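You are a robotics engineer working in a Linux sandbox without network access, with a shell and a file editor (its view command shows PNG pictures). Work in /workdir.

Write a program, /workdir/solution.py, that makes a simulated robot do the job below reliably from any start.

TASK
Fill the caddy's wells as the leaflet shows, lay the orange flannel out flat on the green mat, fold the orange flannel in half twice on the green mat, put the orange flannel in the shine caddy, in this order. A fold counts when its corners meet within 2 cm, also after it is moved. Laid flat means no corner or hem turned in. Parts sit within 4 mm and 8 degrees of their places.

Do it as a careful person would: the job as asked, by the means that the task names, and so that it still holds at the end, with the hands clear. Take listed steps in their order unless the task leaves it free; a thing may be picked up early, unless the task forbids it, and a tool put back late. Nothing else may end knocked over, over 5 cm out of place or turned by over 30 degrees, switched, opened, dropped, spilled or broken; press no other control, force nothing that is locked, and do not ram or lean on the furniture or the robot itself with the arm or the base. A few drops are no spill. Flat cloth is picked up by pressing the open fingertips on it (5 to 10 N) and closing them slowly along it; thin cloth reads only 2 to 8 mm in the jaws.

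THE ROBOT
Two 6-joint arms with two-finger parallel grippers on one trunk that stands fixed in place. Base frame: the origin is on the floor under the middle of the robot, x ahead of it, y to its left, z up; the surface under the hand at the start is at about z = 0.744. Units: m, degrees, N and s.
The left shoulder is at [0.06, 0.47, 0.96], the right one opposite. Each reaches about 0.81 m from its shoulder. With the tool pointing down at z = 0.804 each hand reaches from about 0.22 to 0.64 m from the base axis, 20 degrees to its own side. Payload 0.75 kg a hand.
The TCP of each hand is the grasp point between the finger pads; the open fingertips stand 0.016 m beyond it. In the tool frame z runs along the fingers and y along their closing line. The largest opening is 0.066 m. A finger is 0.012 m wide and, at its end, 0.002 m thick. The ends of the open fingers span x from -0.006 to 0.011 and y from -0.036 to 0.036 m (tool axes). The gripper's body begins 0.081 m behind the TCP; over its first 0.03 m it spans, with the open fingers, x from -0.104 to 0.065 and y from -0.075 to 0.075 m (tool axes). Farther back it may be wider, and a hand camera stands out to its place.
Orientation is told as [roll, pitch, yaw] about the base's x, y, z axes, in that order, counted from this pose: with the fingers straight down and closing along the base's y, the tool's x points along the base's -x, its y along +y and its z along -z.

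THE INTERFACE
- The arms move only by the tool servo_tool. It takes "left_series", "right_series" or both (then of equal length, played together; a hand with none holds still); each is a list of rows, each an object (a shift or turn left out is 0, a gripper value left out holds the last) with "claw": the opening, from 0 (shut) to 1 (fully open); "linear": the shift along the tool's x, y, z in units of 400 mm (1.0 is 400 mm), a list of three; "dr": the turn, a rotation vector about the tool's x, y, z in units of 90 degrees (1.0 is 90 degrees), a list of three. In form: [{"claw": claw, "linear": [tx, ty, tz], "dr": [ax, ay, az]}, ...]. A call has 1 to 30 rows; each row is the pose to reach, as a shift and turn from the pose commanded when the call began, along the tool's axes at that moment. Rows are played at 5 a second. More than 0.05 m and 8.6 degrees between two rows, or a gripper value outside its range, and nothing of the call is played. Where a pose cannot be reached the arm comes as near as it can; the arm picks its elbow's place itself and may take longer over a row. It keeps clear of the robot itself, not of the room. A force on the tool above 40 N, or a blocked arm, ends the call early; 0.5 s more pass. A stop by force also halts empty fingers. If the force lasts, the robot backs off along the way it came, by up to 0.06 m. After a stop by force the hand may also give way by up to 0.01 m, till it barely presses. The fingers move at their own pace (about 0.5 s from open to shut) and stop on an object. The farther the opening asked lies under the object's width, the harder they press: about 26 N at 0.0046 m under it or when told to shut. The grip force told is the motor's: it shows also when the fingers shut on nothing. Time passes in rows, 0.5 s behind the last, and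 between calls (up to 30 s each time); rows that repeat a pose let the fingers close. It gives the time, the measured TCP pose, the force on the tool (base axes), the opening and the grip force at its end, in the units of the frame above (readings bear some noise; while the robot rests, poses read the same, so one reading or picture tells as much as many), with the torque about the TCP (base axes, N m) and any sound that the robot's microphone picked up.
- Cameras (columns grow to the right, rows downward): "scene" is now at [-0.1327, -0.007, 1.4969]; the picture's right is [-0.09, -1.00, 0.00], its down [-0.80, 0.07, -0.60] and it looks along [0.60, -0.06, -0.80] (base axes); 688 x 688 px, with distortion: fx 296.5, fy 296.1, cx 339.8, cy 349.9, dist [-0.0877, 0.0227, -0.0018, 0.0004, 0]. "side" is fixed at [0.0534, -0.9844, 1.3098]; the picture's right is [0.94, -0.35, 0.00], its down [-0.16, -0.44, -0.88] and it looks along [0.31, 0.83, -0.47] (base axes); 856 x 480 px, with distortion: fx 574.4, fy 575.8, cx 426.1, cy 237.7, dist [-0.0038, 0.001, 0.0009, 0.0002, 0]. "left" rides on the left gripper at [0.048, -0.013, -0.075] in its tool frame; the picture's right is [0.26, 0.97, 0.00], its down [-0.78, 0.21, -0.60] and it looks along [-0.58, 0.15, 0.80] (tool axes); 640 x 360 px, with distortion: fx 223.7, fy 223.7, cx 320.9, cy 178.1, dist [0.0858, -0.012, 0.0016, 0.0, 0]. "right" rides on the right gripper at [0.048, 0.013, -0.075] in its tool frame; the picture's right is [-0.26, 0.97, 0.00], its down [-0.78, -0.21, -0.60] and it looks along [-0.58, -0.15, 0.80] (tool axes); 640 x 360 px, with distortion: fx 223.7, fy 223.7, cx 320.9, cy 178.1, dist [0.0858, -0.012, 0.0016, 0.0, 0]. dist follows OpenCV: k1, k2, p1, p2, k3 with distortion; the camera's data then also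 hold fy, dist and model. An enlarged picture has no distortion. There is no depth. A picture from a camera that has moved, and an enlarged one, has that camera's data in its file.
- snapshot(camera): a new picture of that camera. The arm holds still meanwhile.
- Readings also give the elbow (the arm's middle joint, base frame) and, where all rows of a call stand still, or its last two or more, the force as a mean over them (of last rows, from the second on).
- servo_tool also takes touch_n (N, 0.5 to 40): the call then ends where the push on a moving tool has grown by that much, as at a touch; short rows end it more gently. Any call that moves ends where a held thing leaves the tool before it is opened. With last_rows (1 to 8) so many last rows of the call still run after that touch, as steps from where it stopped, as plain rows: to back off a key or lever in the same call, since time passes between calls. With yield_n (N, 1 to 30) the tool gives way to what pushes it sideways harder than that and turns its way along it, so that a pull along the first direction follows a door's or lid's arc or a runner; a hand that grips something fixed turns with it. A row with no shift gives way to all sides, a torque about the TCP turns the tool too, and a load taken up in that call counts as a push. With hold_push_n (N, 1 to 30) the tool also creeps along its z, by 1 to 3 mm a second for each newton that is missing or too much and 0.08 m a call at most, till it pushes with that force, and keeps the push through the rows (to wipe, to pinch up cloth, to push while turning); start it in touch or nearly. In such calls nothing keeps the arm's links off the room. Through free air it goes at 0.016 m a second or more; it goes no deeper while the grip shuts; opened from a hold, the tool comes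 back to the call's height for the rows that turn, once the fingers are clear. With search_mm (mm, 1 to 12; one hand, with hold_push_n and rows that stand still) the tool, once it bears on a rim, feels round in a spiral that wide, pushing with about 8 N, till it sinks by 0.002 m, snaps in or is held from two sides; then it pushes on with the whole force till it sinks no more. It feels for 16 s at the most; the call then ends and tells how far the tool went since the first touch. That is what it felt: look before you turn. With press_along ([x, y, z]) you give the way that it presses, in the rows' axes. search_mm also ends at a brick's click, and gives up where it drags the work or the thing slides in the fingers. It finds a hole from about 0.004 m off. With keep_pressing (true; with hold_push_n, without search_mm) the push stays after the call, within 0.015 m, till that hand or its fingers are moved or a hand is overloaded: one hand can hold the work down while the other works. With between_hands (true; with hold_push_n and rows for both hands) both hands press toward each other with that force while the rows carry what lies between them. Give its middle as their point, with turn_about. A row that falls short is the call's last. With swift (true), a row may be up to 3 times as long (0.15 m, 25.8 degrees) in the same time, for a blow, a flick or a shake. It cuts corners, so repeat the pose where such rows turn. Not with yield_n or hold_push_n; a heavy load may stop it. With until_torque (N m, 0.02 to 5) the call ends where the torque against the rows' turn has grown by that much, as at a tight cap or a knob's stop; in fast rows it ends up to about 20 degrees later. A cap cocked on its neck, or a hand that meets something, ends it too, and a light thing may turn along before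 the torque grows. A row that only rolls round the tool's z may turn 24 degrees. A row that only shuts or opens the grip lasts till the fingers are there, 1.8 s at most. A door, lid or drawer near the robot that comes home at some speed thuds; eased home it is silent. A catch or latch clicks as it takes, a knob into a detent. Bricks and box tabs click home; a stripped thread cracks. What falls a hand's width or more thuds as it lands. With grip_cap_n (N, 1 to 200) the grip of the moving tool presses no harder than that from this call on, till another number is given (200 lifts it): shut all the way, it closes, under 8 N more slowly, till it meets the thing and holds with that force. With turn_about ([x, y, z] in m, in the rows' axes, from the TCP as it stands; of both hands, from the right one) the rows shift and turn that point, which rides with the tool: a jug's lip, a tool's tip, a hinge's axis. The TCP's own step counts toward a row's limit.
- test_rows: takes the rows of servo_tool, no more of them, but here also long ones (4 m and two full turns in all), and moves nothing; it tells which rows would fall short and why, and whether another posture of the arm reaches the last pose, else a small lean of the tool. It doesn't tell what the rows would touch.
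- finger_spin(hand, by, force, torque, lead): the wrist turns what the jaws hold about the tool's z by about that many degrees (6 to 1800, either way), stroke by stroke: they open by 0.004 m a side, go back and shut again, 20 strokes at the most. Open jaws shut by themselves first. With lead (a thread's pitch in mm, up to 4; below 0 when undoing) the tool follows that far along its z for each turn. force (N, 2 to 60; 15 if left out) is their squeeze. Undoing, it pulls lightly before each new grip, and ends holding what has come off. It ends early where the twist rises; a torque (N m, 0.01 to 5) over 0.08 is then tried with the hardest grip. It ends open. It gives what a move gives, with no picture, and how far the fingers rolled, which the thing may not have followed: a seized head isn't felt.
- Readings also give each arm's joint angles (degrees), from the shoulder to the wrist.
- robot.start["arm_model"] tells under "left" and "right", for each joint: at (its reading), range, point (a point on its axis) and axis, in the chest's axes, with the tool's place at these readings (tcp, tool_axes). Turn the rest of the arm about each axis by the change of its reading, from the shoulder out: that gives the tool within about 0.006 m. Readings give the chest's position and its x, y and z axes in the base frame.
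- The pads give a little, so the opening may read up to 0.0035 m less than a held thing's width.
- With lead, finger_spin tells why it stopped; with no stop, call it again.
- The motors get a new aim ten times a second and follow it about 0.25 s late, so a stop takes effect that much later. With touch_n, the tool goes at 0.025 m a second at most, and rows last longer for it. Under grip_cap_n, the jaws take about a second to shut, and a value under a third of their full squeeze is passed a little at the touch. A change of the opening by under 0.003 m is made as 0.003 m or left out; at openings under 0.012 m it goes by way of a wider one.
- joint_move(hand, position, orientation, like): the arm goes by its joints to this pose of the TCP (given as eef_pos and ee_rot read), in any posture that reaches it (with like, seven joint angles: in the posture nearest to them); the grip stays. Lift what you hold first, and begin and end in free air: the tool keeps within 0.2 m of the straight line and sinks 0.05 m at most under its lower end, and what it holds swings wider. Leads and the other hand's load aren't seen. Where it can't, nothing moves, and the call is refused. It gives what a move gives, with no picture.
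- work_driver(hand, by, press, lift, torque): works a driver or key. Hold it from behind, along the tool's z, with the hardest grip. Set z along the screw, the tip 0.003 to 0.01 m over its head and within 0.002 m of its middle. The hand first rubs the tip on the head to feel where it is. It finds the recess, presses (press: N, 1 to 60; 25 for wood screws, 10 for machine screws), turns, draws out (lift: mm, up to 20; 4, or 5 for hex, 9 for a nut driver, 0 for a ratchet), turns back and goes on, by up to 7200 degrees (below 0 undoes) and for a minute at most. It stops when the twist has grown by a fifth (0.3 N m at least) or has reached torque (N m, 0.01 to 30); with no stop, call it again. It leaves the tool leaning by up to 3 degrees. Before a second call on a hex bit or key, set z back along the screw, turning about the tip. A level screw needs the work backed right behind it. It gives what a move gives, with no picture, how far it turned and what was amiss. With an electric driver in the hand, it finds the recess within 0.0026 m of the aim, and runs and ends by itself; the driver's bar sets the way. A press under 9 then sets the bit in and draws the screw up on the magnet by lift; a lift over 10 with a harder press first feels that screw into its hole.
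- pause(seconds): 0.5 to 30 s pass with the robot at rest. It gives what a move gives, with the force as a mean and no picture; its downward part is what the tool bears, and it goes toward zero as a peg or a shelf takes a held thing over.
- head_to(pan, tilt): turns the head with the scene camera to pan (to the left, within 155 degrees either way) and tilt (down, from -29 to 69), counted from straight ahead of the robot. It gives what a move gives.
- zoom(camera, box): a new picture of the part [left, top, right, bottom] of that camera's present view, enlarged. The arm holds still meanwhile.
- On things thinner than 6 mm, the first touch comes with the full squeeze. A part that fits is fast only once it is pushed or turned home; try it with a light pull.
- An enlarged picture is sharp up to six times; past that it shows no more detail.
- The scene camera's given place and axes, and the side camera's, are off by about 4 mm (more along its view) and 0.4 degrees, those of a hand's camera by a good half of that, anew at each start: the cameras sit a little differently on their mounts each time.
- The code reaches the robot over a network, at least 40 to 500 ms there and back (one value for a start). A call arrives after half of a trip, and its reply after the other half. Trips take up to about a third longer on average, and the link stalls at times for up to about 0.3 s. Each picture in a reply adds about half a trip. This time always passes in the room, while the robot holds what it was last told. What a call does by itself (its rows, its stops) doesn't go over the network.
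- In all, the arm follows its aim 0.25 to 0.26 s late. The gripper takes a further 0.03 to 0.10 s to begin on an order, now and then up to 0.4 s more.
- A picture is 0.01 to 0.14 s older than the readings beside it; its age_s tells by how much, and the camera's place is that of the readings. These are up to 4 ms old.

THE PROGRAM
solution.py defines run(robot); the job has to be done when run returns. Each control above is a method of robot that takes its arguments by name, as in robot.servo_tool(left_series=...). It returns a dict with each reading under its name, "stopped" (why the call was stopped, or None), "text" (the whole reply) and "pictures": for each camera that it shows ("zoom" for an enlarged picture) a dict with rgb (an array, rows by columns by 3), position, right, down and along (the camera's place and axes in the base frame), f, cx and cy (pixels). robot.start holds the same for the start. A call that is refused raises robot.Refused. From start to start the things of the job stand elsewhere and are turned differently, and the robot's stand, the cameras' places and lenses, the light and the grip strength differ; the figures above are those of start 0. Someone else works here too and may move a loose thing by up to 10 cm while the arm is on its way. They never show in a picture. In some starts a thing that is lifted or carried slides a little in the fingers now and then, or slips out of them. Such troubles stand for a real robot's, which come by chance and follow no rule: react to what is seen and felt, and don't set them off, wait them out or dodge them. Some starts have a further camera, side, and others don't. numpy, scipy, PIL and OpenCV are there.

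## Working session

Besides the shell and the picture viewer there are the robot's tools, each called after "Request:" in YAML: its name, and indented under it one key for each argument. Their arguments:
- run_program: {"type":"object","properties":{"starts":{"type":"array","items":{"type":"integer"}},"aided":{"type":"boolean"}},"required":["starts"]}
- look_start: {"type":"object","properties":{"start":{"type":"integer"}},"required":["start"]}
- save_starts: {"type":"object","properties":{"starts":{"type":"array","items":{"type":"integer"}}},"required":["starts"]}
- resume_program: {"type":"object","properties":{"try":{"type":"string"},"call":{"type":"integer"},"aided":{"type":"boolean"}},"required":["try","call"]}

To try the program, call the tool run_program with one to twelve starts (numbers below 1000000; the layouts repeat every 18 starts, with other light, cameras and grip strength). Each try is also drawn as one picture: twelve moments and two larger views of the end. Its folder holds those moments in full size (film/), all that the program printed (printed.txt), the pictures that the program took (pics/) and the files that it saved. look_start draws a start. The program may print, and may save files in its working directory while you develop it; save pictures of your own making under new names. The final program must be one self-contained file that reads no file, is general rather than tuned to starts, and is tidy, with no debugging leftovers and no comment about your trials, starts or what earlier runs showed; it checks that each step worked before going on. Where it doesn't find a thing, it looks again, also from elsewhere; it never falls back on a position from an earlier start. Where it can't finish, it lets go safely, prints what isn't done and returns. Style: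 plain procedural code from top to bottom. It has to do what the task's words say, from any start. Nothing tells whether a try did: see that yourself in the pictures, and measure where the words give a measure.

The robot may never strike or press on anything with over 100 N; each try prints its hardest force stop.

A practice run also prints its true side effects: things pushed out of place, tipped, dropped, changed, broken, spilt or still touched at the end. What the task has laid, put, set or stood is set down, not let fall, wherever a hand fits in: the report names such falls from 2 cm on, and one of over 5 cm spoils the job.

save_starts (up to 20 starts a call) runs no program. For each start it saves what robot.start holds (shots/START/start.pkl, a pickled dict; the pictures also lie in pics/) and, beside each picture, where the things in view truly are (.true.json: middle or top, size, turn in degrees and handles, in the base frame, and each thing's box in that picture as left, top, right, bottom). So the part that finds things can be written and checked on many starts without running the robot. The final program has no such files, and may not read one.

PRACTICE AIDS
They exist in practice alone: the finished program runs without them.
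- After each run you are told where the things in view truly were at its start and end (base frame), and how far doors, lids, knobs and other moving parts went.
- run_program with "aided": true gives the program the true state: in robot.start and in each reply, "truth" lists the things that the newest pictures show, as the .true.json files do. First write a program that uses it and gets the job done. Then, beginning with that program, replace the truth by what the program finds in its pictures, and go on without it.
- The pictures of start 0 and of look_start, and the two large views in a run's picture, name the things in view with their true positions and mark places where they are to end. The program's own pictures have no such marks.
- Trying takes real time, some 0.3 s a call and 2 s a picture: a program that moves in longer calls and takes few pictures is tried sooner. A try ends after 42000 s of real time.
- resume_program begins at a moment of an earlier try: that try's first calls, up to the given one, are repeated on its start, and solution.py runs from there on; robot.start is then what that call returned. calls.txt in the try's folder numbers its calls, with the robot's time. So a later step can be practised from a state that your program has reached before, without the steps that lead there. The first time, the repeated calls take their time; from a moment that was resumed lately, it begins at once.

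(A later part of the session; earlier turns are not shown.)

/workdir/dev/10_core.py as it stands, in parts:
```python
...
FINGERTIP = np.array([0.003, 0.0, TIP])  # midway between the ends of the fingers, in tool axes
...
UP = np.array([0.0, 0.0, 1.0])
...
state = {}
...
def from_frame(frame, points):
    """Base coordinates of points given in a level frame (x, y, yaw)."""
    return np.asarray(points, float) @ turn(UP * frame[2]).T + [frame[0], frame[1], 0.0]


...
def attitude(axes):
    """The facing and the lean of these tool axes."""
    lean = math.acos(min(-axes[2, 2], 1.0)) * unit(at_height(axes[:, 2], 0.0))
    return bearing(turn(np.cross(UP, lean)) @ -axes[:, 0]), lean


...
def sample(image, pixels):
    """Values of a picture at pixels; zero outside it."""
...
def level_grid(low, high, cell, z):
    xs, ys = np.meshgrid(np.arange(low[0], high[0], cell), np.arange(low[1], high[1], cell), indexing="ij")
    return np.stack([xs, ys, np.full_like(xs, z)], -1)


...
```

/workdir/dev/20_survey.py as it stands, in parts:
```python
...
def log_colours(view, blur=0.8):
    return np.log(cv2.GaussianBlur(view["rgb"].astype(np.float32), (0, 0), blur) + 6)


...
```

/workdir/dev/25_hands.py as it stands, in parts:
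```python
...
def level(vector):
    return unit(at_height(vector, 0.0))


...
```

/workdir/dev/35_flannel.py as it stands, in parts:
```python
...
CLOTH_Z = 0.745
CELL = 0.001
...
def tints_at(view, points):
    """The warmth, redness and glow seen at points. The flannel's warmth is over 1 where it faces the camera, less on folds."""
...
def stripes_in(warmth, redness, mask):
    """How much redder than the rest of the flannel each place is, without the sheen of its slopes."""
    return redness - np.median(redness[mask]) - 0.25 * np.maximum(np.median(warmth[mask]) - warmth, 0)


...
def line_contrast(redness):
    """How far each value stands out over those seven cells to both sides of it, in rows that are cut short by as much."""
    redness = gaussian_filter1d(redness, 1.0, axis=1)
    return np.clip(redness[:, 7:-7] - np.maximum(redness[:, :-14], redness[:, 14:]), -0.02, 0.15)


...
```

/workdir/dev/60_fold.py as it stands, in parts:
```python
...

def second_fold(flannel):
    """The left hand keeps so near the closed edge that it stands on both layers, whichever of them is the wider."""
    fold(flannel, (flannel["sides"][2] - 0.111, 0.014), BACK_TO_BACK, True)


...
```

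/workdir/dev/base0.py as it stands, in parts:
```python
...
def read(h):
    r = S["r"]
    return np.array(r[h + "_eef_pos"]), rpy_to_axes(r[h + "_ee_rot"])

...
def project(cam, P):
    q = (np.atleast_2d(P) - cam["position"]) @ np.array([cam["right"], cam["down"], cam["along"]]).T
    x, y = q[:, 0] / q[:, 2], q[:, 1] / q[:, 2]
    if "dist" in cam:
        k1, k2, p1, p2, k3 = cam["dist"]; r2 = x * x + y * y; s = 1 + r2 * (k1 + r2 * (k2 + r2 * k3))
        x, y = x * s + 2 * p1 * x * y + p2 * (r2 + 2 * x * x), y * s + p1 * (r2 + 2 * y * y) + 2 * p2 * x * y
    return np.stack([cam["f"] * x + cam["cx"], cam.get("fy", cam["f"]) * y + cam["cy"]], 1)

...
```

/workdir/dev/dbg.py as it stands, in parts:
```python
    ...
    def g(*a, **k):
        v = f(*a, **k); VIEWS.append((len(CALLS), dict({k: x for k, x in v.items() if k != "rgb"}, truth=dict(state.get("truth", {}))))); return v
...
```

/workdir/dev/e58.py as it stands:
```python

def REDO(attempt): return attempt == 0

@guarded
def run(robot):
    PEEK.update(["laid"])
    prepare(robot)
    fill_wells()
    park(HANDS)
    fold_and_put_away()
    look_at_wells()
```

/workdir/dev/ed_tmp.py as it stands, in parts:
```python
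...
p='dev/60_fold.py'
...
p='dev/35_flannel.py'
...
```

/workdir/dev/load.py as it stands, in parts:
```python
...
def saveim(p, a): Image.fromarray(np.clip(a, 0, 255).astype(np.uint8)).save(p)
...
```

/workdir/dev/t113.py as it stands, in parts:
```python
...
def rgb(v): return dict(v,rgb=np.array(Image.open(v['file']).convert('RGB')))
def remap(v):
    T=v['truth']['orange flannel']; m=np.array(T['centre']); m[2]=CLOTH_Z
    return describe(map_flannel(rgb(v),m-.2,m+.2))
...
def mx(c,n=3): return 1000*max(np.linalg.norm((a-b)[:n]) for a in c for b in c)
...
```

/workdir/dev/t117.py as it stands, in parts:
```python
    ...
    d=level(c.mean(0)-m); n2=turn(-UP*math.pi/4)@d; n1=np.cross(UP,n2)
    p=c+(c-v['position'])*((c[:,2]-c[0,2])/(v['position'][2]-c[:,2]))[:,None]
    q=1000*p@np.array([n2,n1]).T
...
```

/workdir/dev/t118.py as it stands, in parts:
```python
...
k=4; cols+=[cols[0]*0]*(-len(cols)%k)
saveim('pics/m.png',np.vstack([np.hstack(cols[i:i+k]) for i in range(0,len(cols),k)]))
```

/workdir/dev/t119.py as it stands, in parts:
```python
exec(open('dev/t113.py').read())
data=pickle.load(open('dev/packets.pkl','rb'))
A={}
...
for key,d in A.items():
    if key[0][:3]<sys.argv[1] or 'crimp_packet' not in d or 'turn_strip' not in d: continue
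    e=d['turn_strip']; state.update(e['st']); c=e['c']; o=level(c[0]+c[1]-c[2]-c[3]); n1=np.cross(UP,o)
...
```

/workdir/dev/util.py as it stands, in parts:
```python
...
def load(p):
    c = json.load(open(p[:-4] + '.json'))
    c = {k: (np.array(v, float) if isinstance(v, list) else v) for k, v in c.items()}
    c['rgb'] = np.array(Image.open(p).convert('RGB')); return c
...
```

```bash
cd /workdir && cat > dev/t120.py <<'EOF'
exec(open('dev/t113.py').read())
data=pickle.load(open('dev/packets.pkl','rb'))
A={}
for e in data: A.setdefault((e['run'],e['attempt']),{})[e['tag']]=e
F=lambda v:' '.join('%3.0f'%x for x in v)
X=[]; ims=[]
def rel(e):
    c=e['c']; g=remap(e['view']); k=np.linalg.norm(g['box']-np.median(c,0),axis=1).argmin()
    n2=level(g['box'][k]-g['box'][(k+1)%4]); return 1000*(c-c[0])@np.array([n2,np.cross(UP,n2),UP]).T
for key,d in A.items():
    if 's laid' not in d or 'second_fold' not in d: continue
    e=d['s laid']; state.update(e['st']); v=rgb(e['view'])
    tips=v['tool'][0]+v['tool'][1]@FINGERTIP; yaw=attitude(v['tool'][1])[0]-math.pi/2
    grid=level_grid((-0.08,-0.07),(0.05,-0.002),CELL,CLOTH_Z+.004)
    pts=from_frame(np.r_[tips[:2],yaw],grid)
    warmth,redness,_=tints_at(v,pts); cloth_=warmth>.5
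    s=np.where(cloth_,stripes_in(warmth,redness,cloth_),0)
    ims.append(np.vstack([sample(v['rgb'],project(v,pts))[::-1,::-1],np.repeat(np.clip(100+600*s,0,255)[::-1,::-1,None],3,2)]))
    con=line_contrast(s)*cloth_[:,7:-7]; ys=grid[0,7:-7,1]; xs=grid[:,0,0]
    m=[]
    for lo,hi in ((-.075,-.05),(-.04,-.015),(.01,.04)):
        sel=(xs>lo)&(xs<hi); p=con[sel].sum(0)/max(cloth_[sel].sum(0).max(),5); m+=[1000*ys[p.argmax()],100*p.max()]
    r2=rel(d['second_fold']); r=rel(d.get('crimp_packet',d['second_fold'])); rs=rel(d['stow']) if 'stow' in d else r*np.nan
    print('%-9s'%('%s.%d'%key),F(m),'| d',F([m[2]-m[4],m[2]-m[0]]),'| after',F(r2[1:,1]),'| mat',F(r[1:,1]),'| tray',F(rs[1:,1]))
    if mx(d.get('crimp_packet',d['second_fold'])['c'])<40 and min(m[1::2])>3: X.append([m[2]-m[4],m[2]-m[0],1,r[3,1],(r[2,1]+r[3,1]-r[1,1])/2])
X=np.array(X)
for cols in ([0,2],[0,1,2]):
    for t in (3,4):
        w=np.linalg.lstsq(X[:,cols],X[:,t],rcond=None)[0]; print(cols,t,w,(X[:,t]-X[:,cols]@w).std(),X[:,t].std())
k=11; ims+=[ims[0]*0]*(-len(ims)%k)
saveim('pics/m.png',cv2.resize(np.vstack([np.hstack(ims[i:i+k]) for i in range(0,len(ims),k)]).astype(np.uint8),None,fx=1.5,fy=1.2))
EOF
python3 dev/t120.py
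```

```text
111/14.0  -41  12 -40  12 -54   9 | d  14   1 | after   4  14   6 | mat   4  13  12 | tray   3   8  10
111/26.0  -41  10 -40  11 -43  11 | d   3   1 | after  -4   5   7 | mat  -5   4  11 | tray  -7   2   3
111/31.0  -42  12 -49   6 -45   8 | d  -4  -7 | after  -5 -15 -17 | mat  -5 -17 -19 | tray  -4 -22 -21
111/35.0  -43  13 -44  11 -53   0 | d   9  -1 | after   1  12   5 | mat   2  13   9 | tray   1   9  10
111/7.0   -32  12 -29  12 -40   9 | d  11   3 | after   1   2   2 | mat   2   5   2 | tray   1  -3   3
112/1.0   -33  12 -30  12 -36  12 | d   6   3 | after   0   2  -2 | mat   0   2   2 | tray  -1   1   4
112/12.0  -39  12 -37  13 -39  13 | d   2   2 | after  -3  -0  -9 | mat  -2  -1  -5 | tray  -3  -6  -7
112/14.0  -33  12 -32  13 -43  11 | d  11   1 | after   2  16  13 | mat   2  16  15 | tray  -0   7  12
112/20.0  -27  12 -29  11 -45   6 | d  16  -2 | after   2   9   0 | mat   3  10  17 | tray   0  -2   3
112/22.0  -41  11 -36  12 -45  11 | d   9   5 | after   1   4   4 | mat   2   4   8 | tray  -2  -1  -2
112/24.0  -39  12 -38  13 -42  10 | d   4   1 | after  -4   1   2 | mat  -4   3   4 | tray  -3  -1   1
112/3.0   -25  12 -27  13 -37  10 | d  10  -2 | after   2   4  -4 | mat   1   6   7 | tray   0   1   3
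112/31.0  -37  12 -37  12 -46  10 | d   9   0 | after   1   7  -5 | mat   2  11   3 | tray   0   7   1
112/35.0  -53   9 -49  10 -46  12 | d  -3   4 | after   8  12   5 | mat   8  13   9 | tray   7  10  14
112/5.0   -32  11 -31  13 -43  11 | d  12   1 | after  -1  -1   0 | mat  -1   1   6 | tray  -1  -5  -1
112/7.0   -39  12 -38  10 -38  10 | d   0   1 | after  -0  -3  -4 | mat  -0  -1  -1 | tray  -2  -8  -4
112/9.0   -50  11 -50  12 -63   0 | d  13   0 | after  -1   5  -1 | mat   0   7   6 | tray  -2 -12 -10
119/1.0   -48  12 -42  13 -43  12 | d   1   6 | after  -2  -2 -108 | mat  -1   1 -112 | tray nan nan nan
119/1.1   -39  13 -36  12 -29  11 | d  -7   3 | after  -5  -7 -15 | mat  -1  -2 -12 | tray  -3  -8 -15
119/12.0  -32  11 -33  14 -36  13 | d   3  -1 | after  -2  -1 -13 | mat  -2  -2  -5 | tray nan nan nan
119/12.1  -30  11 -33  13 -33  12 | d   0  -3 | after  -5 -12 -24 | mat  -5 -12 -17 | tray  -5 -14 -12
119/16.0  -40  12 -38  13 -36  11 | d  -2   2 | after  -6 -11  -4 | mat  -6 -10  -1 | tray nan nan nan
119/16.1  -41  11 -38  13 -41  10 | d   3   3 | after  -2  -2   9 | mat  -2  -1   7 | tray  -2   2   7
119/20.0  -31  12 -32  10 -35  11 | d   3  -1 | after   1  -1  -3 | mat   1  -0   0 | tray nan nan nan
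119/20.1  -35  13 -34  13 -42  13 | d   8   1 | after  -3   2 -10 | mat  -1   3   1 | tray  -2   1   1
119/26.0  -39  13 -38  13 -46   6 | d   8   1 | after  -6  -2  -5 | mat  -4   6   7 | tray nan nan nan
119/26.1  -32  13 -36  13 -43   9 | d   7  -4 | after  -3  -9  -8 | mat  -1  -2   4 | tray  -4 -19  -9
119/3.0   -56  12 -50  10 -29  10 | d -21   6 | after   8   2 -19 | mat   8   6 -12 | tray nan nan nan
119/3.1   -33  13 -34   8 -23   6 | d -11  -1 | after   3 -26  -2 | mat   4 -10  -2 | tray   1 -14  -8
119/35.0  -33  12 -32  13 -38   8 | d   6   1 | after -13  -2  -3 | mat -14  -2   1 | tray nan nan nan
119/35.1  -34  11 -32  12 -49   7 | d  17   2 | after  -8  12  -0 | mat  -7  14  17 | tray  -8  12  16
119/5.0   -32  11 -33  12 -40  10 | d   7  -1 | after  -4 -10   4 | mat  -4  -5   7 | tray nan nan nan
119/5.1   -27   9 -31  12 -37  10 | d   6  -4 | after  -4  -4 -15 | mat  -1  -3  -6 | tray  -3 -13 -12
119/7.0   -40   5 -39  11 -41   6 | d   2   1 | after  -2 -15 -17 | mat  -2 -15 -17 | tray nan nan nan
119/7.2   -58  12 -56  10 -47   4 | d  -9   2 | after   6   7 -17 | mat   6   8  -9 | tray   2   1  -8
119/9.0   -60   2 -47   3 -47   9 | d   0  13 | after  -1  -4 -66 | mat  -1   3 -12 | tray nan nan nan
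119/9.1   -38  11 -36   7 -31   8 | d  -5   2 | after  -2  -9  -9 | mat  -2  -4  -1 | tray  -3  -6  -6
[0, 2] 3 [ 0.7704 -1.1401] 6.340274305352689 8.923633553526448
[0, 2] 4 [ 0.6509 -0.31  ] 5.100777444136692 7.359639529091172
[0, 1, 2] 3 [ 0.8463  1.2359 -2.1807] 5.434293204412328 8.923633553526448
[0, 1, 2] 4 [ 0.7258  1.2198 -1.337 ] 3.9530238382665823 7.359639529091172
```

```bash
cd /workdir && cat > dev/t121.py <<'EOF'
exec(open('dev/t113.py').read())
data=pickle.load(open('dev/packets.pkl','rb'))
last={}
for e in data:
    if e['tag'] in ('crimp_packet','stow') and e['run'][:3]>='111': last[e['run'],e['attempt'],e['tag']]=e
ims=[]
for e in sorted(last.values(),key=lambda e:-mx(e['c']))[1:int(sys.argv[1]):int(sys.argv[2])]:
    state.update(e['st']); v=rgb(e['view']); c=e['c']; g=remap(e['view']); b=g['box']; k=np.linalg.norm(b-np.median(c,0),axis=1).argmin()
    ways=np.array([level(b[(k+1)%4]-b[k]),level(b[k-1]-b[k])])
    uv=level_grid((-.012,-.012),(.058,.058),.0004,0)[...,:2]; pts=b[k]+uv@ways; px=project(v,pts)
    im=sample(v['rgb'],px)
    L=log_colours(v,.5)[...,:2].sum(-1)/2; m=sample(L,px)
    s=cv2.GaussianBlur(m,(0,0),1.0)
    gr=np.hypot(cv2.Sobel(s,-1,1,0),cv2.Sobel(s,-1,0,1))/8
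    ed=np.repeat(np.clip(gr*8000,0,255)[...,None],3,2).astype(np.uint8)
    p=c+(c-v['position'])*((c[:,2]-CLOTH_Z)/(v['position'][2]-c[:,2]))[:,None]
    q=(np.linalg.lstsq(ways.T,(p-b[k]).T,rcond=None)[0].T+.012)/.0004
    for a,col in zip(q,((0,0,255),(0,200,0),(0,255,255),(255,0,0))): cv2.circle(ed,(int(a[1]),int(a[0])),2,col,-1)
    cv2.putText(im,'%s %.0f'%(e['run'],mx(c)),(2,12),0,.4,(255,255,0),1,cv2.LINE_AA)
    ims.append(np.vstack([im,ed]))
k=10; ims+=[ims[0]*0]*(-len(ims)%k)
saveim('pics/m.png',np.vstack([np.hstack(ims[i:i+k]) for i in range(0,len(ims),k)])); print(v['f'],np.linalg.norm(v['position']-c[0]))
EOF
python3 dev/t121.py 60 2
```

```text
1778.5 0.9070396444707627
```

View /workdir/pics/m.png

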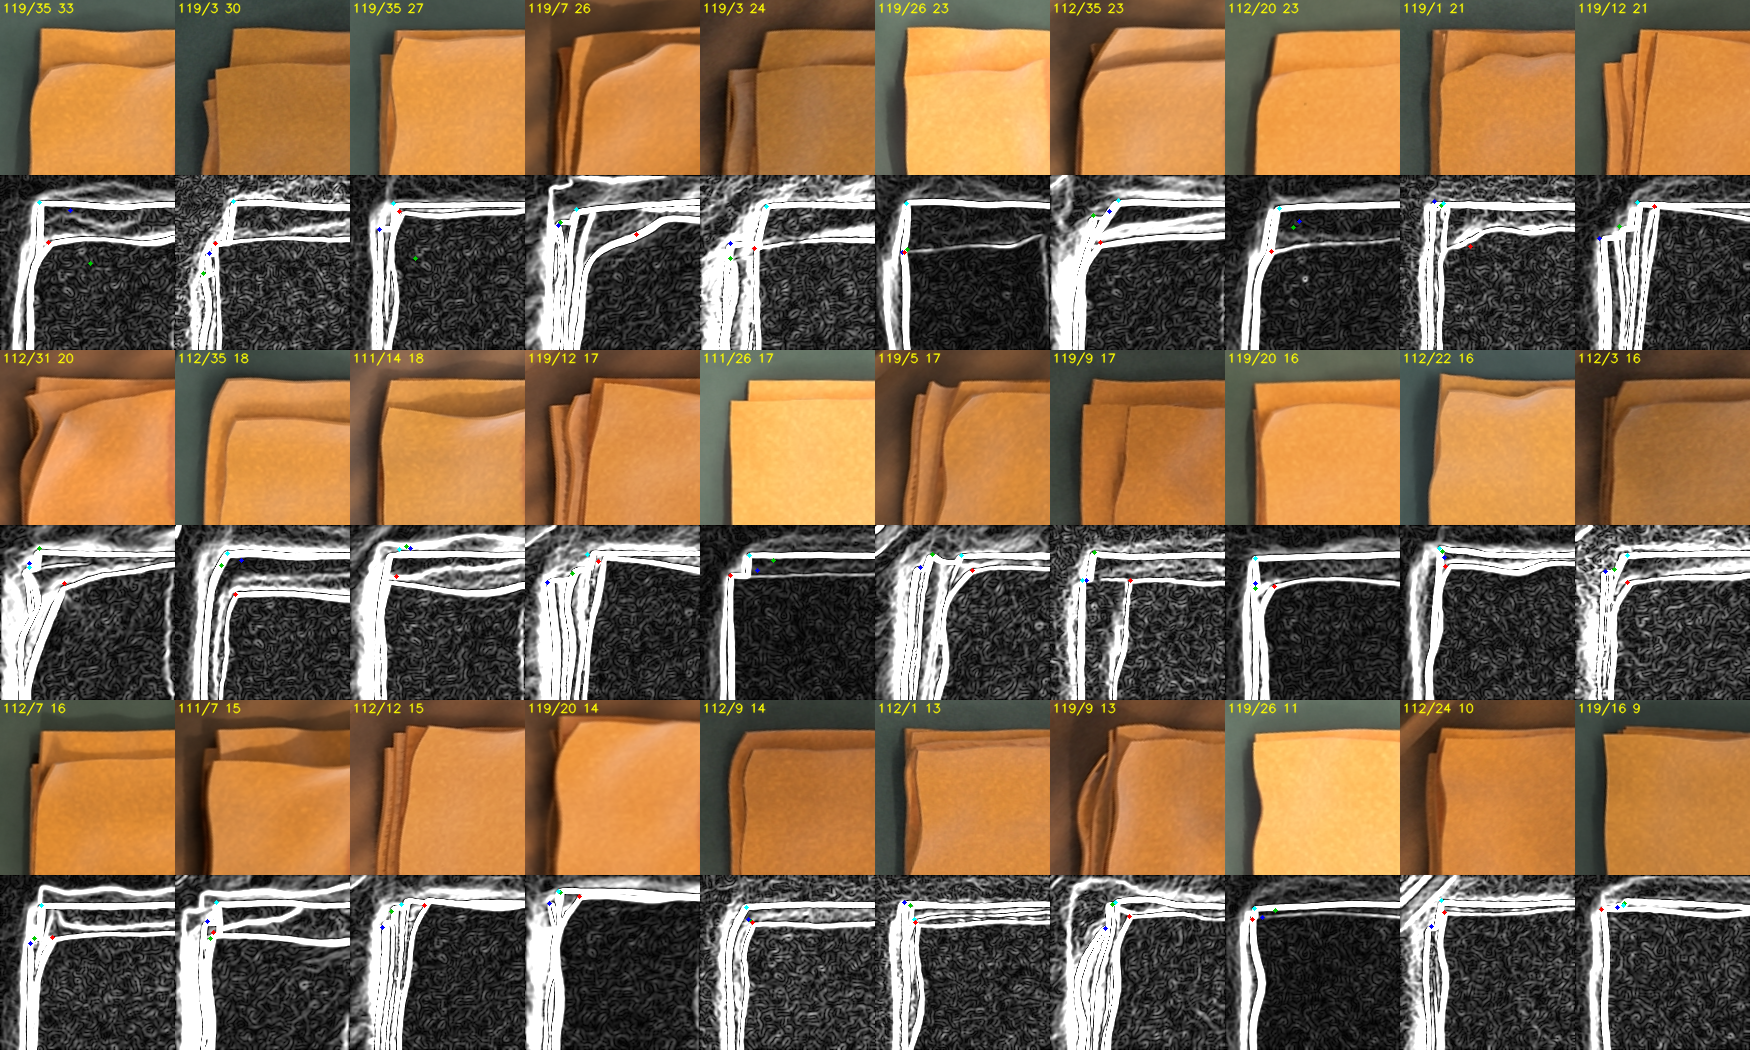

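```bash
cd /workdir && wc -l dev/[1-9][0-9]_*.py dev/dbg.py dev/_cache.py dev/e58.py && cat dev/10_core.py
```

```text
   459 dev/10_core.py
   368 dev/20_survey.py
   135 dev/25_hands.py
   503 dev/30_parts.py
   243 dev/35_flannel.py
   127 dev/40_cloth.py
   160 dev/45_hems.py
    68 dev/47_iron.py
   210 dev/50_flatten.py
   236 dev/60_fold.py
    35 dev/70_stow.py
    47 dev/80_job.py
   103 dev/dbg.py
     2 dev/_cache.py
    11 dev/e58.py
  2707 total
"""Fills the shine caddy, lays the flannel flat, folds it twice and puts it in the caddy."""
import itertools
import math
import re

import cv2
import numpy as np
from scipy.ndimage import gaussian_filter1d, maximum_filter1d
from scipy.optimize import least_squares
from scipy.spatial.transform import Rotation

# ---------------------------------------------------------------- the robot

HANDS = ("left", "right")
SIDE = {"left": 1.0, "right": -1.0}
SHOULDER = {hand: np.array([0.06, 0.47 * SIDE[hand], 0.96]) for hand in HANDS}
UPPER_ARM, FOREARM, WRIST_TO_TCP = 0.3058, 0.300, 0.1997
TIP = 0.016  # the fingertips beyond the TCP
FULL_OPENING = 0.066
JOINT_LOW = np.radians([-170, -85, 14, -150, 12, -165])
JOINT_HIGH = np.radians([170, 79.5, 160, 150, 120, 165])
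JOINT_FRICTION = np.array([0.0031, 0.0139, 0.0120, 0.0032, 0.0041, 0.0071])  # rad of command lost to friction
JOINT_SOFTNESS = np.array([0.0, 0.029, 0.030, 0.045, 0.045, 0.056])  # rad of sag per unit of gravity load
JOINT_STIFFNESS = np.array([50.0, 300.0, 250.0, 12.0, 42.0, 12.0])  # N m for each rad
FINGERTIP = np.array([0.003, 0.0, TIP])  # midway between the ends of the fingers, in tool axes
PLATFORM_X, PLATFORM_Z = 0.18, 0.83  # front edge and top of the robot's stand
UP = np.array([0.0, 0.0, 1.0])
FINGERS_DOWN = np.diag([-1.0, 1.0, -1.0])

# What the program knows: the robot, its last readings, its calibration and the places of things.
state = {}


class Trouble(Exception):
    """A step could not be done."""


# ---------------------------------------------------------------- geometry

def unit(v):
    return v / max(np.linalg.norm(v), 1e-12)


def turn(vector):
    return Rotation.from_rotvec(vector).as_matrix()


def turn_between(start, end):
    """The rotation vector, in base axes, that takes one set of axes to another."""
    return Rotation.from_matrix(end @ start.T).as_rotvec()


def at_height(point, z):
    return np.array([point[0], point[1], z])


def heading(angle):
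    return np.array([math.cos(angle), math.sin(angle), 0.0])


def bearing(vector):
    return math.atan2(vector[1], vector[0])


def wrapped(angle, period=2 * math.pi):
    return (angle + period / 2) % period - period / 2


def from_frame(frame, points):
    """Base coordinates of points given in a level frame (x, y, yaw)."""
    return np.asarray(points, float) @ turn(UP * frame[2]).T + [frame[0], frame[1], 0.0]


def to_frame(frame, points):
    return (np.asarray(points, float) - [frame[0], frame[1], 0.0]) @ turn(UP * frame[2])


# ---------------------------------------------------------------- kinematics

def joints_of(hand, position, axes):
    """The six joint angles that give a TCP pose, with the elbow up."""
    reach = position - WRIST_TO_TCP * axes[:, 2] - SHOULDER[hand]
    out, length = unit(at_height(reach, 0.0)), np.linalg.norm(reach)
    across = np.array([-out[1], out[0], 0.0])
    cosine = (UPPER_ARM ** 2 + length ** 2 - FOREARM ** 2) / (2 * UPPER_ARM * length)
    rise = math.atan2(reach[2], reach @ out) + math.acos(min(cosine, 1.0))
    forearm = unit(reach - UPPER_ARM * (math.cos(rise) * out + math.sin(rise) * UP))
    hinge = unit(np.cross(forearm, axes[:, 2]))
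    return np.array([
        bearing(out), math.pi / 2 - rise, rise - math.atan2(forearm[2], forearm @ out),
        math.atan2(np.cross(across, hinge) @ forearm, across @ hinge),
        math.acos(np.clip(forearm @ axes[:, 2], -1, 1)),
        math.atan2(np.cross(hinge, axes[:, 1]) @ axes[:, 2], hinge @ axes[:, 1])])


def arm_shape(hand, q):
    """Elbow, wrist, wrist hinge axis and tool axes for six joint angles."""
    out = heading(q[0])
    across = np.array([-out[1], out[0], 0.0])
    elbow = SHOULDER[hand] + UPPER_ARM * (math.sin(q[1]) * out + math.cos(q[1]) * UP)
    forearm = math.sin(q[1] + q[2]) * out + math.cos(q[1] + q[2]) * UP
    hinge = math.cos(q[3]) * across + math.sin(q[3]) * np.cross(forearm, across)
    z = math.cos(q[4]) * forearm + math.sin(q[4]) * np.cross(hinge, forearm)
    y = math.cos(q[5]) * hinge + math.sin(q[5]) * np.cross(z, hinge)
    return elbow, elbow + FOREARM * forearm, hinge, np.array([np.cross(y, z), y, z]).T


def pose_of(hand, q):
    _, wrist, _, axes = arm_shape(hand, q)
    return wrist + WRIST_TO_TCP * axes[:, 2], axes


def gravity_load(hand, q):
    """The pull of the arm's weight on each joint, as a lever length."""
    elbow, wrist, hinge, axes = arm_shape(hand, q)
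    tcp = wrist + WRIST_TO_TCP * axes[:, 2]
    out, shoulder = heading(q[0]), SHOULDER[hand]
    hand_moment = np.cross(tcp - wrist - 0.04 * axes[:, 0], -UP)
    return np.array([0.0, (elbow + tcp - 2 * shoulder) @ out, (0.7 * wrist + 0.3 * tcp - elbow) @ out,
                     hand_moment @ unit(wrist - elbow), hand_moment @ hinge, hand_moment @ axes[:, 2]])


def joint_error(hand, q, errors):
    """How far the joints truly stand beyond their readings."""
    load = gravity_load(hand, q)
    return errors[:6] + errors[6:12] * load + errors[12:18] * np.tanh(load / 0.01)


def true_pose(hand, q, errors):
    position, axes = pose_of(hand, q + joint_error(hand, q, errors))
    return position + errors[18:21] + axes @ errors[21:24], axes


def readings_for(hand, position, axes):
    """The joint readings at which the tool truly has this pose."""
    errors = state["errors"][hand]
    q = joints_of(hand, position - errors[18:21] - axes @ errors[21:24], axes)
    return q - joint_error(hand, q - errors[:6], errors)


def within_reach(hand, position, axes):
    q = readings_for(hand, position, axes)
    return bool(np.all(q > JOINT_LOW) and np.all(q < JOINT_HIGH))


def tool_axes(facing, lean=np.zeros(3)):
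    """Fingers down with the camera looking along a bearing, then the tips swung toward lean (rad)."""
    return turn(np.cross(lean, UP)) @ turn(UP * facing) @ FINGERS_DOWN


def attitude(axes):
    """The facing and the lean of these tool axes."""
    lean = math.acos(min(-axes[2, 2], 1.0)) * unit(at_height(axes[:, 2], 0.0))
    return bearing(turn(np.cross(UP, lean)) @ -axes[:, 0]), lean


def outward(hand, position):
    return unit(at_height(position - SHOULDER[hand], 0.0))


# ---------------------------------------------------------------- moving

def command(name, **arguments):
    reply = getattr(state["robot"], name)(**arguments)
    if "left_eef_pos" in reply:
        state["readings"] = reply
    return reply


def read_pose(hand):
    readings = state["readings"]
    axes = Rotation.from_euler("xyz", readings[hand + "_ee_rot"], degrees=True).as_matrix() @ FINGERS_DOWN
    return np.array(readings[hand + "_eef_pos"]), axes


def read_joints(hand):
    return joints_of(hand, *read_pose(hand))


def hand_pose(hand):
    """Where the tool truly is."""
    return true_pose(hand, read_joints(hand), state["errors"][hand])


def opening(hand):
    return state["readings"][hand + "_grip_width"]


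def give(hand, q):
    """How far each joint gives way for each newton that pushes the fingertips up."""
    heights = [(position + axes @ FINGERTIP)[2] for position, axes in (pose_of(hand, q + step) for step in 1e-5 * np.eye(7, 6))]
    return (np.array(heights[:6]) - heights[6]) / 1e-5 / JOINT_STIFFNESS


def motor_aim(hand, q, going):
    """The pose to command so that the soft joints, going this way, come to rest at readings q."""
    aim = q - JOINT_SOFTNESS * gravity_load(hand, q) + JOINT_FRICTION * going + state["trim"][hand]
    return pose_of(hand, aim - state["push"][hand] * give(hand, q) if state["push"][hand] else aim)


def play(aims, claws=None, **options):
    """Plays lists of commanded poses, for one hand or both, in one call."""
    series = {}
    for hand, poses in aims.items():
        origin, frame = state["aim"][hand]
        rows = [{"linear": (frame.T @ (position - origin) / 0.4).tolist(),
                 "dr": (frame.T @ turn_between(frame, axes) / (math.pi / 2)).tolist()} for position, axes in poses]
        for row, claw in zip(rows, (claws or {}).get(hand, [])):
            row["claw"] = float(np.clip(claw, 0.0, 1.0))
        series[hand + "_series"] = rows
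    reply = command("servo_tool", **series, **options)
    short = re.search(r"hand out of reach.*?row (\d+)", reply["text"])
    for hand, poses in aims.items():
        state["aim"][hand] = poses[int(short[1]) - 1 if short else -1]
        if reply["stopped"]:
            take_stock(hand)
        elif short:
            state["goal"][hand] = hand_pose(hand)
            state["astray"].add(hand)
    return dict(reply, stopped=reply["stopped"] or short)


def take_stock(hand):
    """Takes the pose that the readings tell as the goal, after a call that ended at a place of its own."""
    state["goal"][hand] = hand_pose(hand)
    state["going"][hand], state["push"][hand] = np.zeros(6), 0.0
    state["aim"][hand] = motor_aim(hand, read_joints(hand), 0.0)
    state["astray"].add(hand)


def blend(hand, start, end, share, swing):
    """A pose between two others: on the straight line, or swinging round the shoulder.

    The wrist rolls the way that its range allows, which is not always the shorter one."""
    first, last = start[0] - SHOULDER[hand], end[0] - SHOULDER[hand]
    angle = wrapped(bearing(last) - bearing(first))
    (facing, lean), (end_facing, end_lean) = attitude(start[1]), attitude(end[1])
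    roll = wrapped(end_facing - bearing(last)) - wrapped(facing - bearing(first))
    swung, whole = turn(UP * angle * share * swing), turn(-UP * angle * swing)
    return (SHOULDER[hand] + swung @ (first + share * (whole @ last - first)),
            tool_axes(facing + share * (angle + roll), swung @ (lean + share * (whole @ end_lean - lean))))


def follow(paths, step=0.03, swing=False, jaws=None, widths=None, **options):
    """Takes the hands together through lists of true poses, at most step metres a row.

    With jaws, their opening changes evenly to that width on the way; widths gives an opening for each row."""
    aims = {hand: [] for hand in paths}
    for leg in range(len(next(iter(paths.values())))):
        ends = {hand: (state["goal"][hand], path[leg]) for hand, path in paths.items()}
        count = 1
        for hand, (start, end) in ends.items():
            middle = blend(hand, start, end, 0.5, swing)
            for a, b in ((start, middle), (middle, end)):
                count = max(count, math.ceil(2 * np.linalg.norm(b[0] - a[0]) / step - 1e-6),
                            math.ceil(2 * np.linalg.norm(turn_between(a[1], b[1])) / 0.11))
        for hand, (start, end) in ends.items():
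            last = readings_for(hand, *start)
            for row in range(1, count + 1):
                q = readings_for(hand, *blend(hand, start, end, row / count, swing))
                state["going"][hand] = np.clip(state["going"][hand] + (q - last) / 0.002, -1, 1)
                aims[hand].append(motor_aim(hand, q, state["going"][hand]))
                last = q
            state["goal"][hand] = end
    aims = short_rows(aims)
    rows = len(next(iter(aims.values())))
    claws = {} if jaws is None else {hand: claw_ramp(hand, jaws, rows) for hand in aims}
    if widths is not None:
        claws = {hand: np.r_[widths, [widths[-1]] * rows][:rows] / FULL_OPENING for hand in aims}
    for first in range(0, rows, 30):
        reply = play({hand: poses[first:first + 30] for hand, poses in aims.items()},
                     {hand: ramp[first:first + 30] for hand, ramp in claws.items()}, **options)
        if reply["stopped"]:
            break
    return reply


def claw_ramp(hand, width, rows):
    return np.linspace(opening(hand), width, rows + 1)[1:] / FULL_OPENING


def short_rows(aims):
    """Splits the rows that would be too long to be played."""
    split = {hand: [] for hand in aims}
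    for row in range(len(next(iter(aims.values())))):
        ends = {hand: (poses[row - 1] if row else state["aim"][hand], poses[row]) for hand, poses in aims.items()}
        count = math.ceil(max(max(np.linalg.norm(b[0] - a[0]) / 0.049, np.linalg.norm(turn_between(a[1], b[1])) / 0.147,
                                  1.0) for a, b in ends.values()))
        for hand, (start, end) in ends.items():
            split[hand] += [blend(hand, start, end, (k + 1) / count, False) for k in range(count)]
    return split


def move(hand, position, axes=None, **options):
    return follow({hand: [(position, state["goal"][hand][1] if axes is None else axes)]}, **options)


def settle(hands, tolerance=0.001, tries=4):
    """Nudges the joints until the hands rest at their goals, within a tolerance or one for each axis."""
    for _ in range(tries):
        aims = {}
        for hand in hands:
            if np.linalg.norm((hand_pose(hand)[0] - state["goal"][hand][0]) / tolerance) > 1:
                wanted = readings_for(hand, *state["goal"][hand])
                miss = wanted - read_joints(hand)
                miss[np.abs(miss) < 0.0006] = 0.0
                reverse = miss * state["going"][hand] < 0
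                state["trim"][hand] = np.clip(state["trim"][hand] + np.where(reverse, 0.5, 1.0) * miss, -0.04, 0.04)
                state["going"][hand] = np.where(miss != 0, np.sign(miss) * np.where(reverse, 0.7, 1.0),
                                                state["going"][hand])
                aims[hand] = [motor_aim(hand, wanted, state["going"][hand])]
        if not aims:
            break
        play(short_rows(aims))


def set_jaws(widths, rows=1, **options):
    """Opens or closes the jaws of some hands to the given widths, over so many rows."""
    claws = {hand: claw_ramp(hand, width, rows) for hand, width in widths.items()}
    return play({hand: [state["aim"][hand]] * rows for hand in widths}, claws, **options)


def reset_aim(hand):
    """Commands the present goal outright, so that the commanded pose is known again. Only in free air."""
    state["trim"][hand] = np.zeros(6)
    position, axes = motor_aim(hand, readings_for(hand, *state["goal"][hand]), state["going"][hand])
    angles = Rotation.from_matrix(axes @ FINGERS_DOWN).as_euler("xyz", degrees=True)
    try:
        command("joint_move", hand=hand, position=position.tolist(), orientation=angles.tolist(),
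                like=state["readings"][hand + "_joint angles"])
        state["aim"][hand] = (position, axes)
        state["astray"].discard(hand)
    except state["robot"].Refused:
        take_stock(hand)


def park(hands):
    """Lifts the hands and swings them aside, out of the scene camera's view of the bench."""
    paths = {}
    for hand in hands:
        position, axes = state["goal"][hand]
        state["trim"][hand] = np.zeros(6)
        out = outward(hand, position)
        span = min((position - SHOULDER[hand]) @ out, 0.4)
        facing = math.radians(35) * SIDE[hand]
        rest = at_height(SHOULDER[hand] + 0.27 * heading(facing), 1.06)
        if np.linalg.norm(position - rest) > 0.08:
            paths[hand] = [(at_height(SHOULDER[hand] + span * out, 1.0), tool_axes(bearing(out))),
                           (rest, tool_axes(facing))]
    if paths:
        follow(paths, step=0.04, swing=True)
    for hand in sorted(state["astray"] & set(hands)):
        reset_aim(hand)


# ---------------------------------------------------------------- cameras

def camera_axes(view):
    return np.array([view["right"], view["down"], view["along"]]).T


def placed(view, position, axes):
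    return dict(view, position=position, right=axes[:, 0], down=axes[:, 1], along=axes[:, 2])


def project(view, points):
    local = (np.asarray(points, float) - view["position"]) @ camera_axes(view)
    depth = np.maximum(local[..., 2], 1e-3)
    x, y = np.clip(local[..., 0] / depth, -2, 2), np.clip(local[..., 1] / depth, -2, 2)
    k1, k2, p1, p2, k3 = view.get("dist", np.zeros(5))
    r2 = x * x + y * y
    scale = 1 + r2 * (k1 + r2 * (k2 + r2 * k3))
    u = x * scale + 2 * p1 * x * y + p2 * (r2 + 2 * x * x)
    v = y * scale + p1 * (r2 + 2 * y * y) + 2 * p2 * x * y
    return np.stack([view["f"] * u + view["cx"], view.get("fy", view["f"]) * v + view["cy"]], -1)


def sight_lines(view, pixels):
    matrix = np.array([[view["f"], 0, view["cx"]], [0, view.get("fy", view["f"]), view["cy"]], [0, 0, 1]])
    flat = cv2.undistortPoints(np.array(pixels, float).reshape(-1, 1, 2), matrix,
                               np.array(view.get("dist", np.zeros(5)), float))[:, 0]
    return np.c_[flat, np.ones(len(flat))] @ camera_axes(view).T


def on_level(view, pixels, z):
    """Where the lines of sight through pixels meet a level plane."""
    lines = sight_lines(view, pixels)
    return view["position"] + lines * ((z - view["position"][2]) / lines[:, 2])[:, None]


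def sample(image, pixels):
    """Values of a picture at pixels; zero outside it."""
    shape = pixels.shape[:-1]
    flat = pixels.reshape(-1, 2).astype(np.float32)
    grid = np.resize(flat, (-(-max(len(flat), 1) // 1024), 1024, 2))
    values = cv2.remap(image, grid, None, cv2.INTER_LINEAR)
    return values.reshape((-1,) + image.shape[2:])[:len(flat)].reshape(shape + image.shape[2:])


def level_grid(low, high, cell, z):
    xs, ys = np.meshgrid(np.arange(low[0], high[0], cell), np.arange(low[1], high[1], cell), indexing="ij")
    return np.stack([xs, ys, np.full_like(xs, z)], -1)


def corrected_scene(view, errors):
    return placed(view, view["position"] + errors[:3], turn(errors[3:6]) @ camera_axes(view))


def scene_view():
    view = command("snapshot", camera="scene")["pictures"]["scene"]
    state["lens"] = view
    return corrected_scene(view, state["scene errors"])


def scene_zoom(points):
    """An enlarged picture from the scene camera that holds these points."""
    pixels = project(corrected_scene(state["lens"], state["scene errors"]), points)
    size = np.array(state["lens"]["rgb"].shape[1::-1], float)
    half = min(max(np.ptp(pixels, axis=0).max() / 2, size[0] / 12), size.min() / 2)
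    middle = np.clip((pixels.min(0) + pixels.max(0)) / 2, half, size - half)
    view = command("zoom", camera="scene", box=np.r_[middle - half, middle + half].tolist())["pictures"]["zoom"]
    return corrected_scene(view, state["scene errors"])


def corrected_hand(view, errors):
    position, axes = true_pose(view["hand"], view["joints"], errors)
    mount, mount_axes = state["mount"][view["hand"]]
    mount, mount_axes = mount + errors[24:27], turn(errors[27:30]) @ mount_axes
    return dict(placed(view, position + axes @ mount, axes @ mount_axes), mount=(mount, mount_axes),
                tool=(position, axes))


def in_tool_frame(view):
    return placed(view, *view["mount"])


def hand_view(hand, box=None):
    """A picture from a hand's camera, or an enlarged part of it."""
    if box is None:
        view = command("snapshot", camera=hand)["pictures"][hand]
    else:
        view = command("zoom", camera=hand, box=[float(v) for v in box])["pictures"]["zoom"]
    mount, mount_axes = state["mount"][hand]
    axes = Rotation.from_matrix(camera_axes(view) @ mount_axes.T).as_matrix()
    view = dict(view, hand=hand, opening=opening(hand), joints=joints_of(hand, view["position"] - axes @ mount, axes))
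    return corrected_hand(view, state["errors"][hand])


def begin(robot):
    state.update(robot=robot, readings=robot.start, lens=robot.start["pictures"]["scene"], goal={}, going={}, aim={},
                 mount={}, errors={hand: np.zeros(30) for hand in HANDS}, trim={hand: np.zeros(6) for hand in HANDS})
    state["scene errors"], state["push"], state["astray"] = np.zeros(6), {hand: 0.0 for hand in HANDS}, set()
    for hand in HANDS:
        view, (position, axes) = robot.start["pictures"][hand], read_pose(hand)
        state["mount"][hand] = (axes.T @ (view["position"] - position),
                                Rotation.from_matrix(axes.T @ camera_axes(view)).as_matrix())
        take_stock(hand)
        reset_aim(hand)
```

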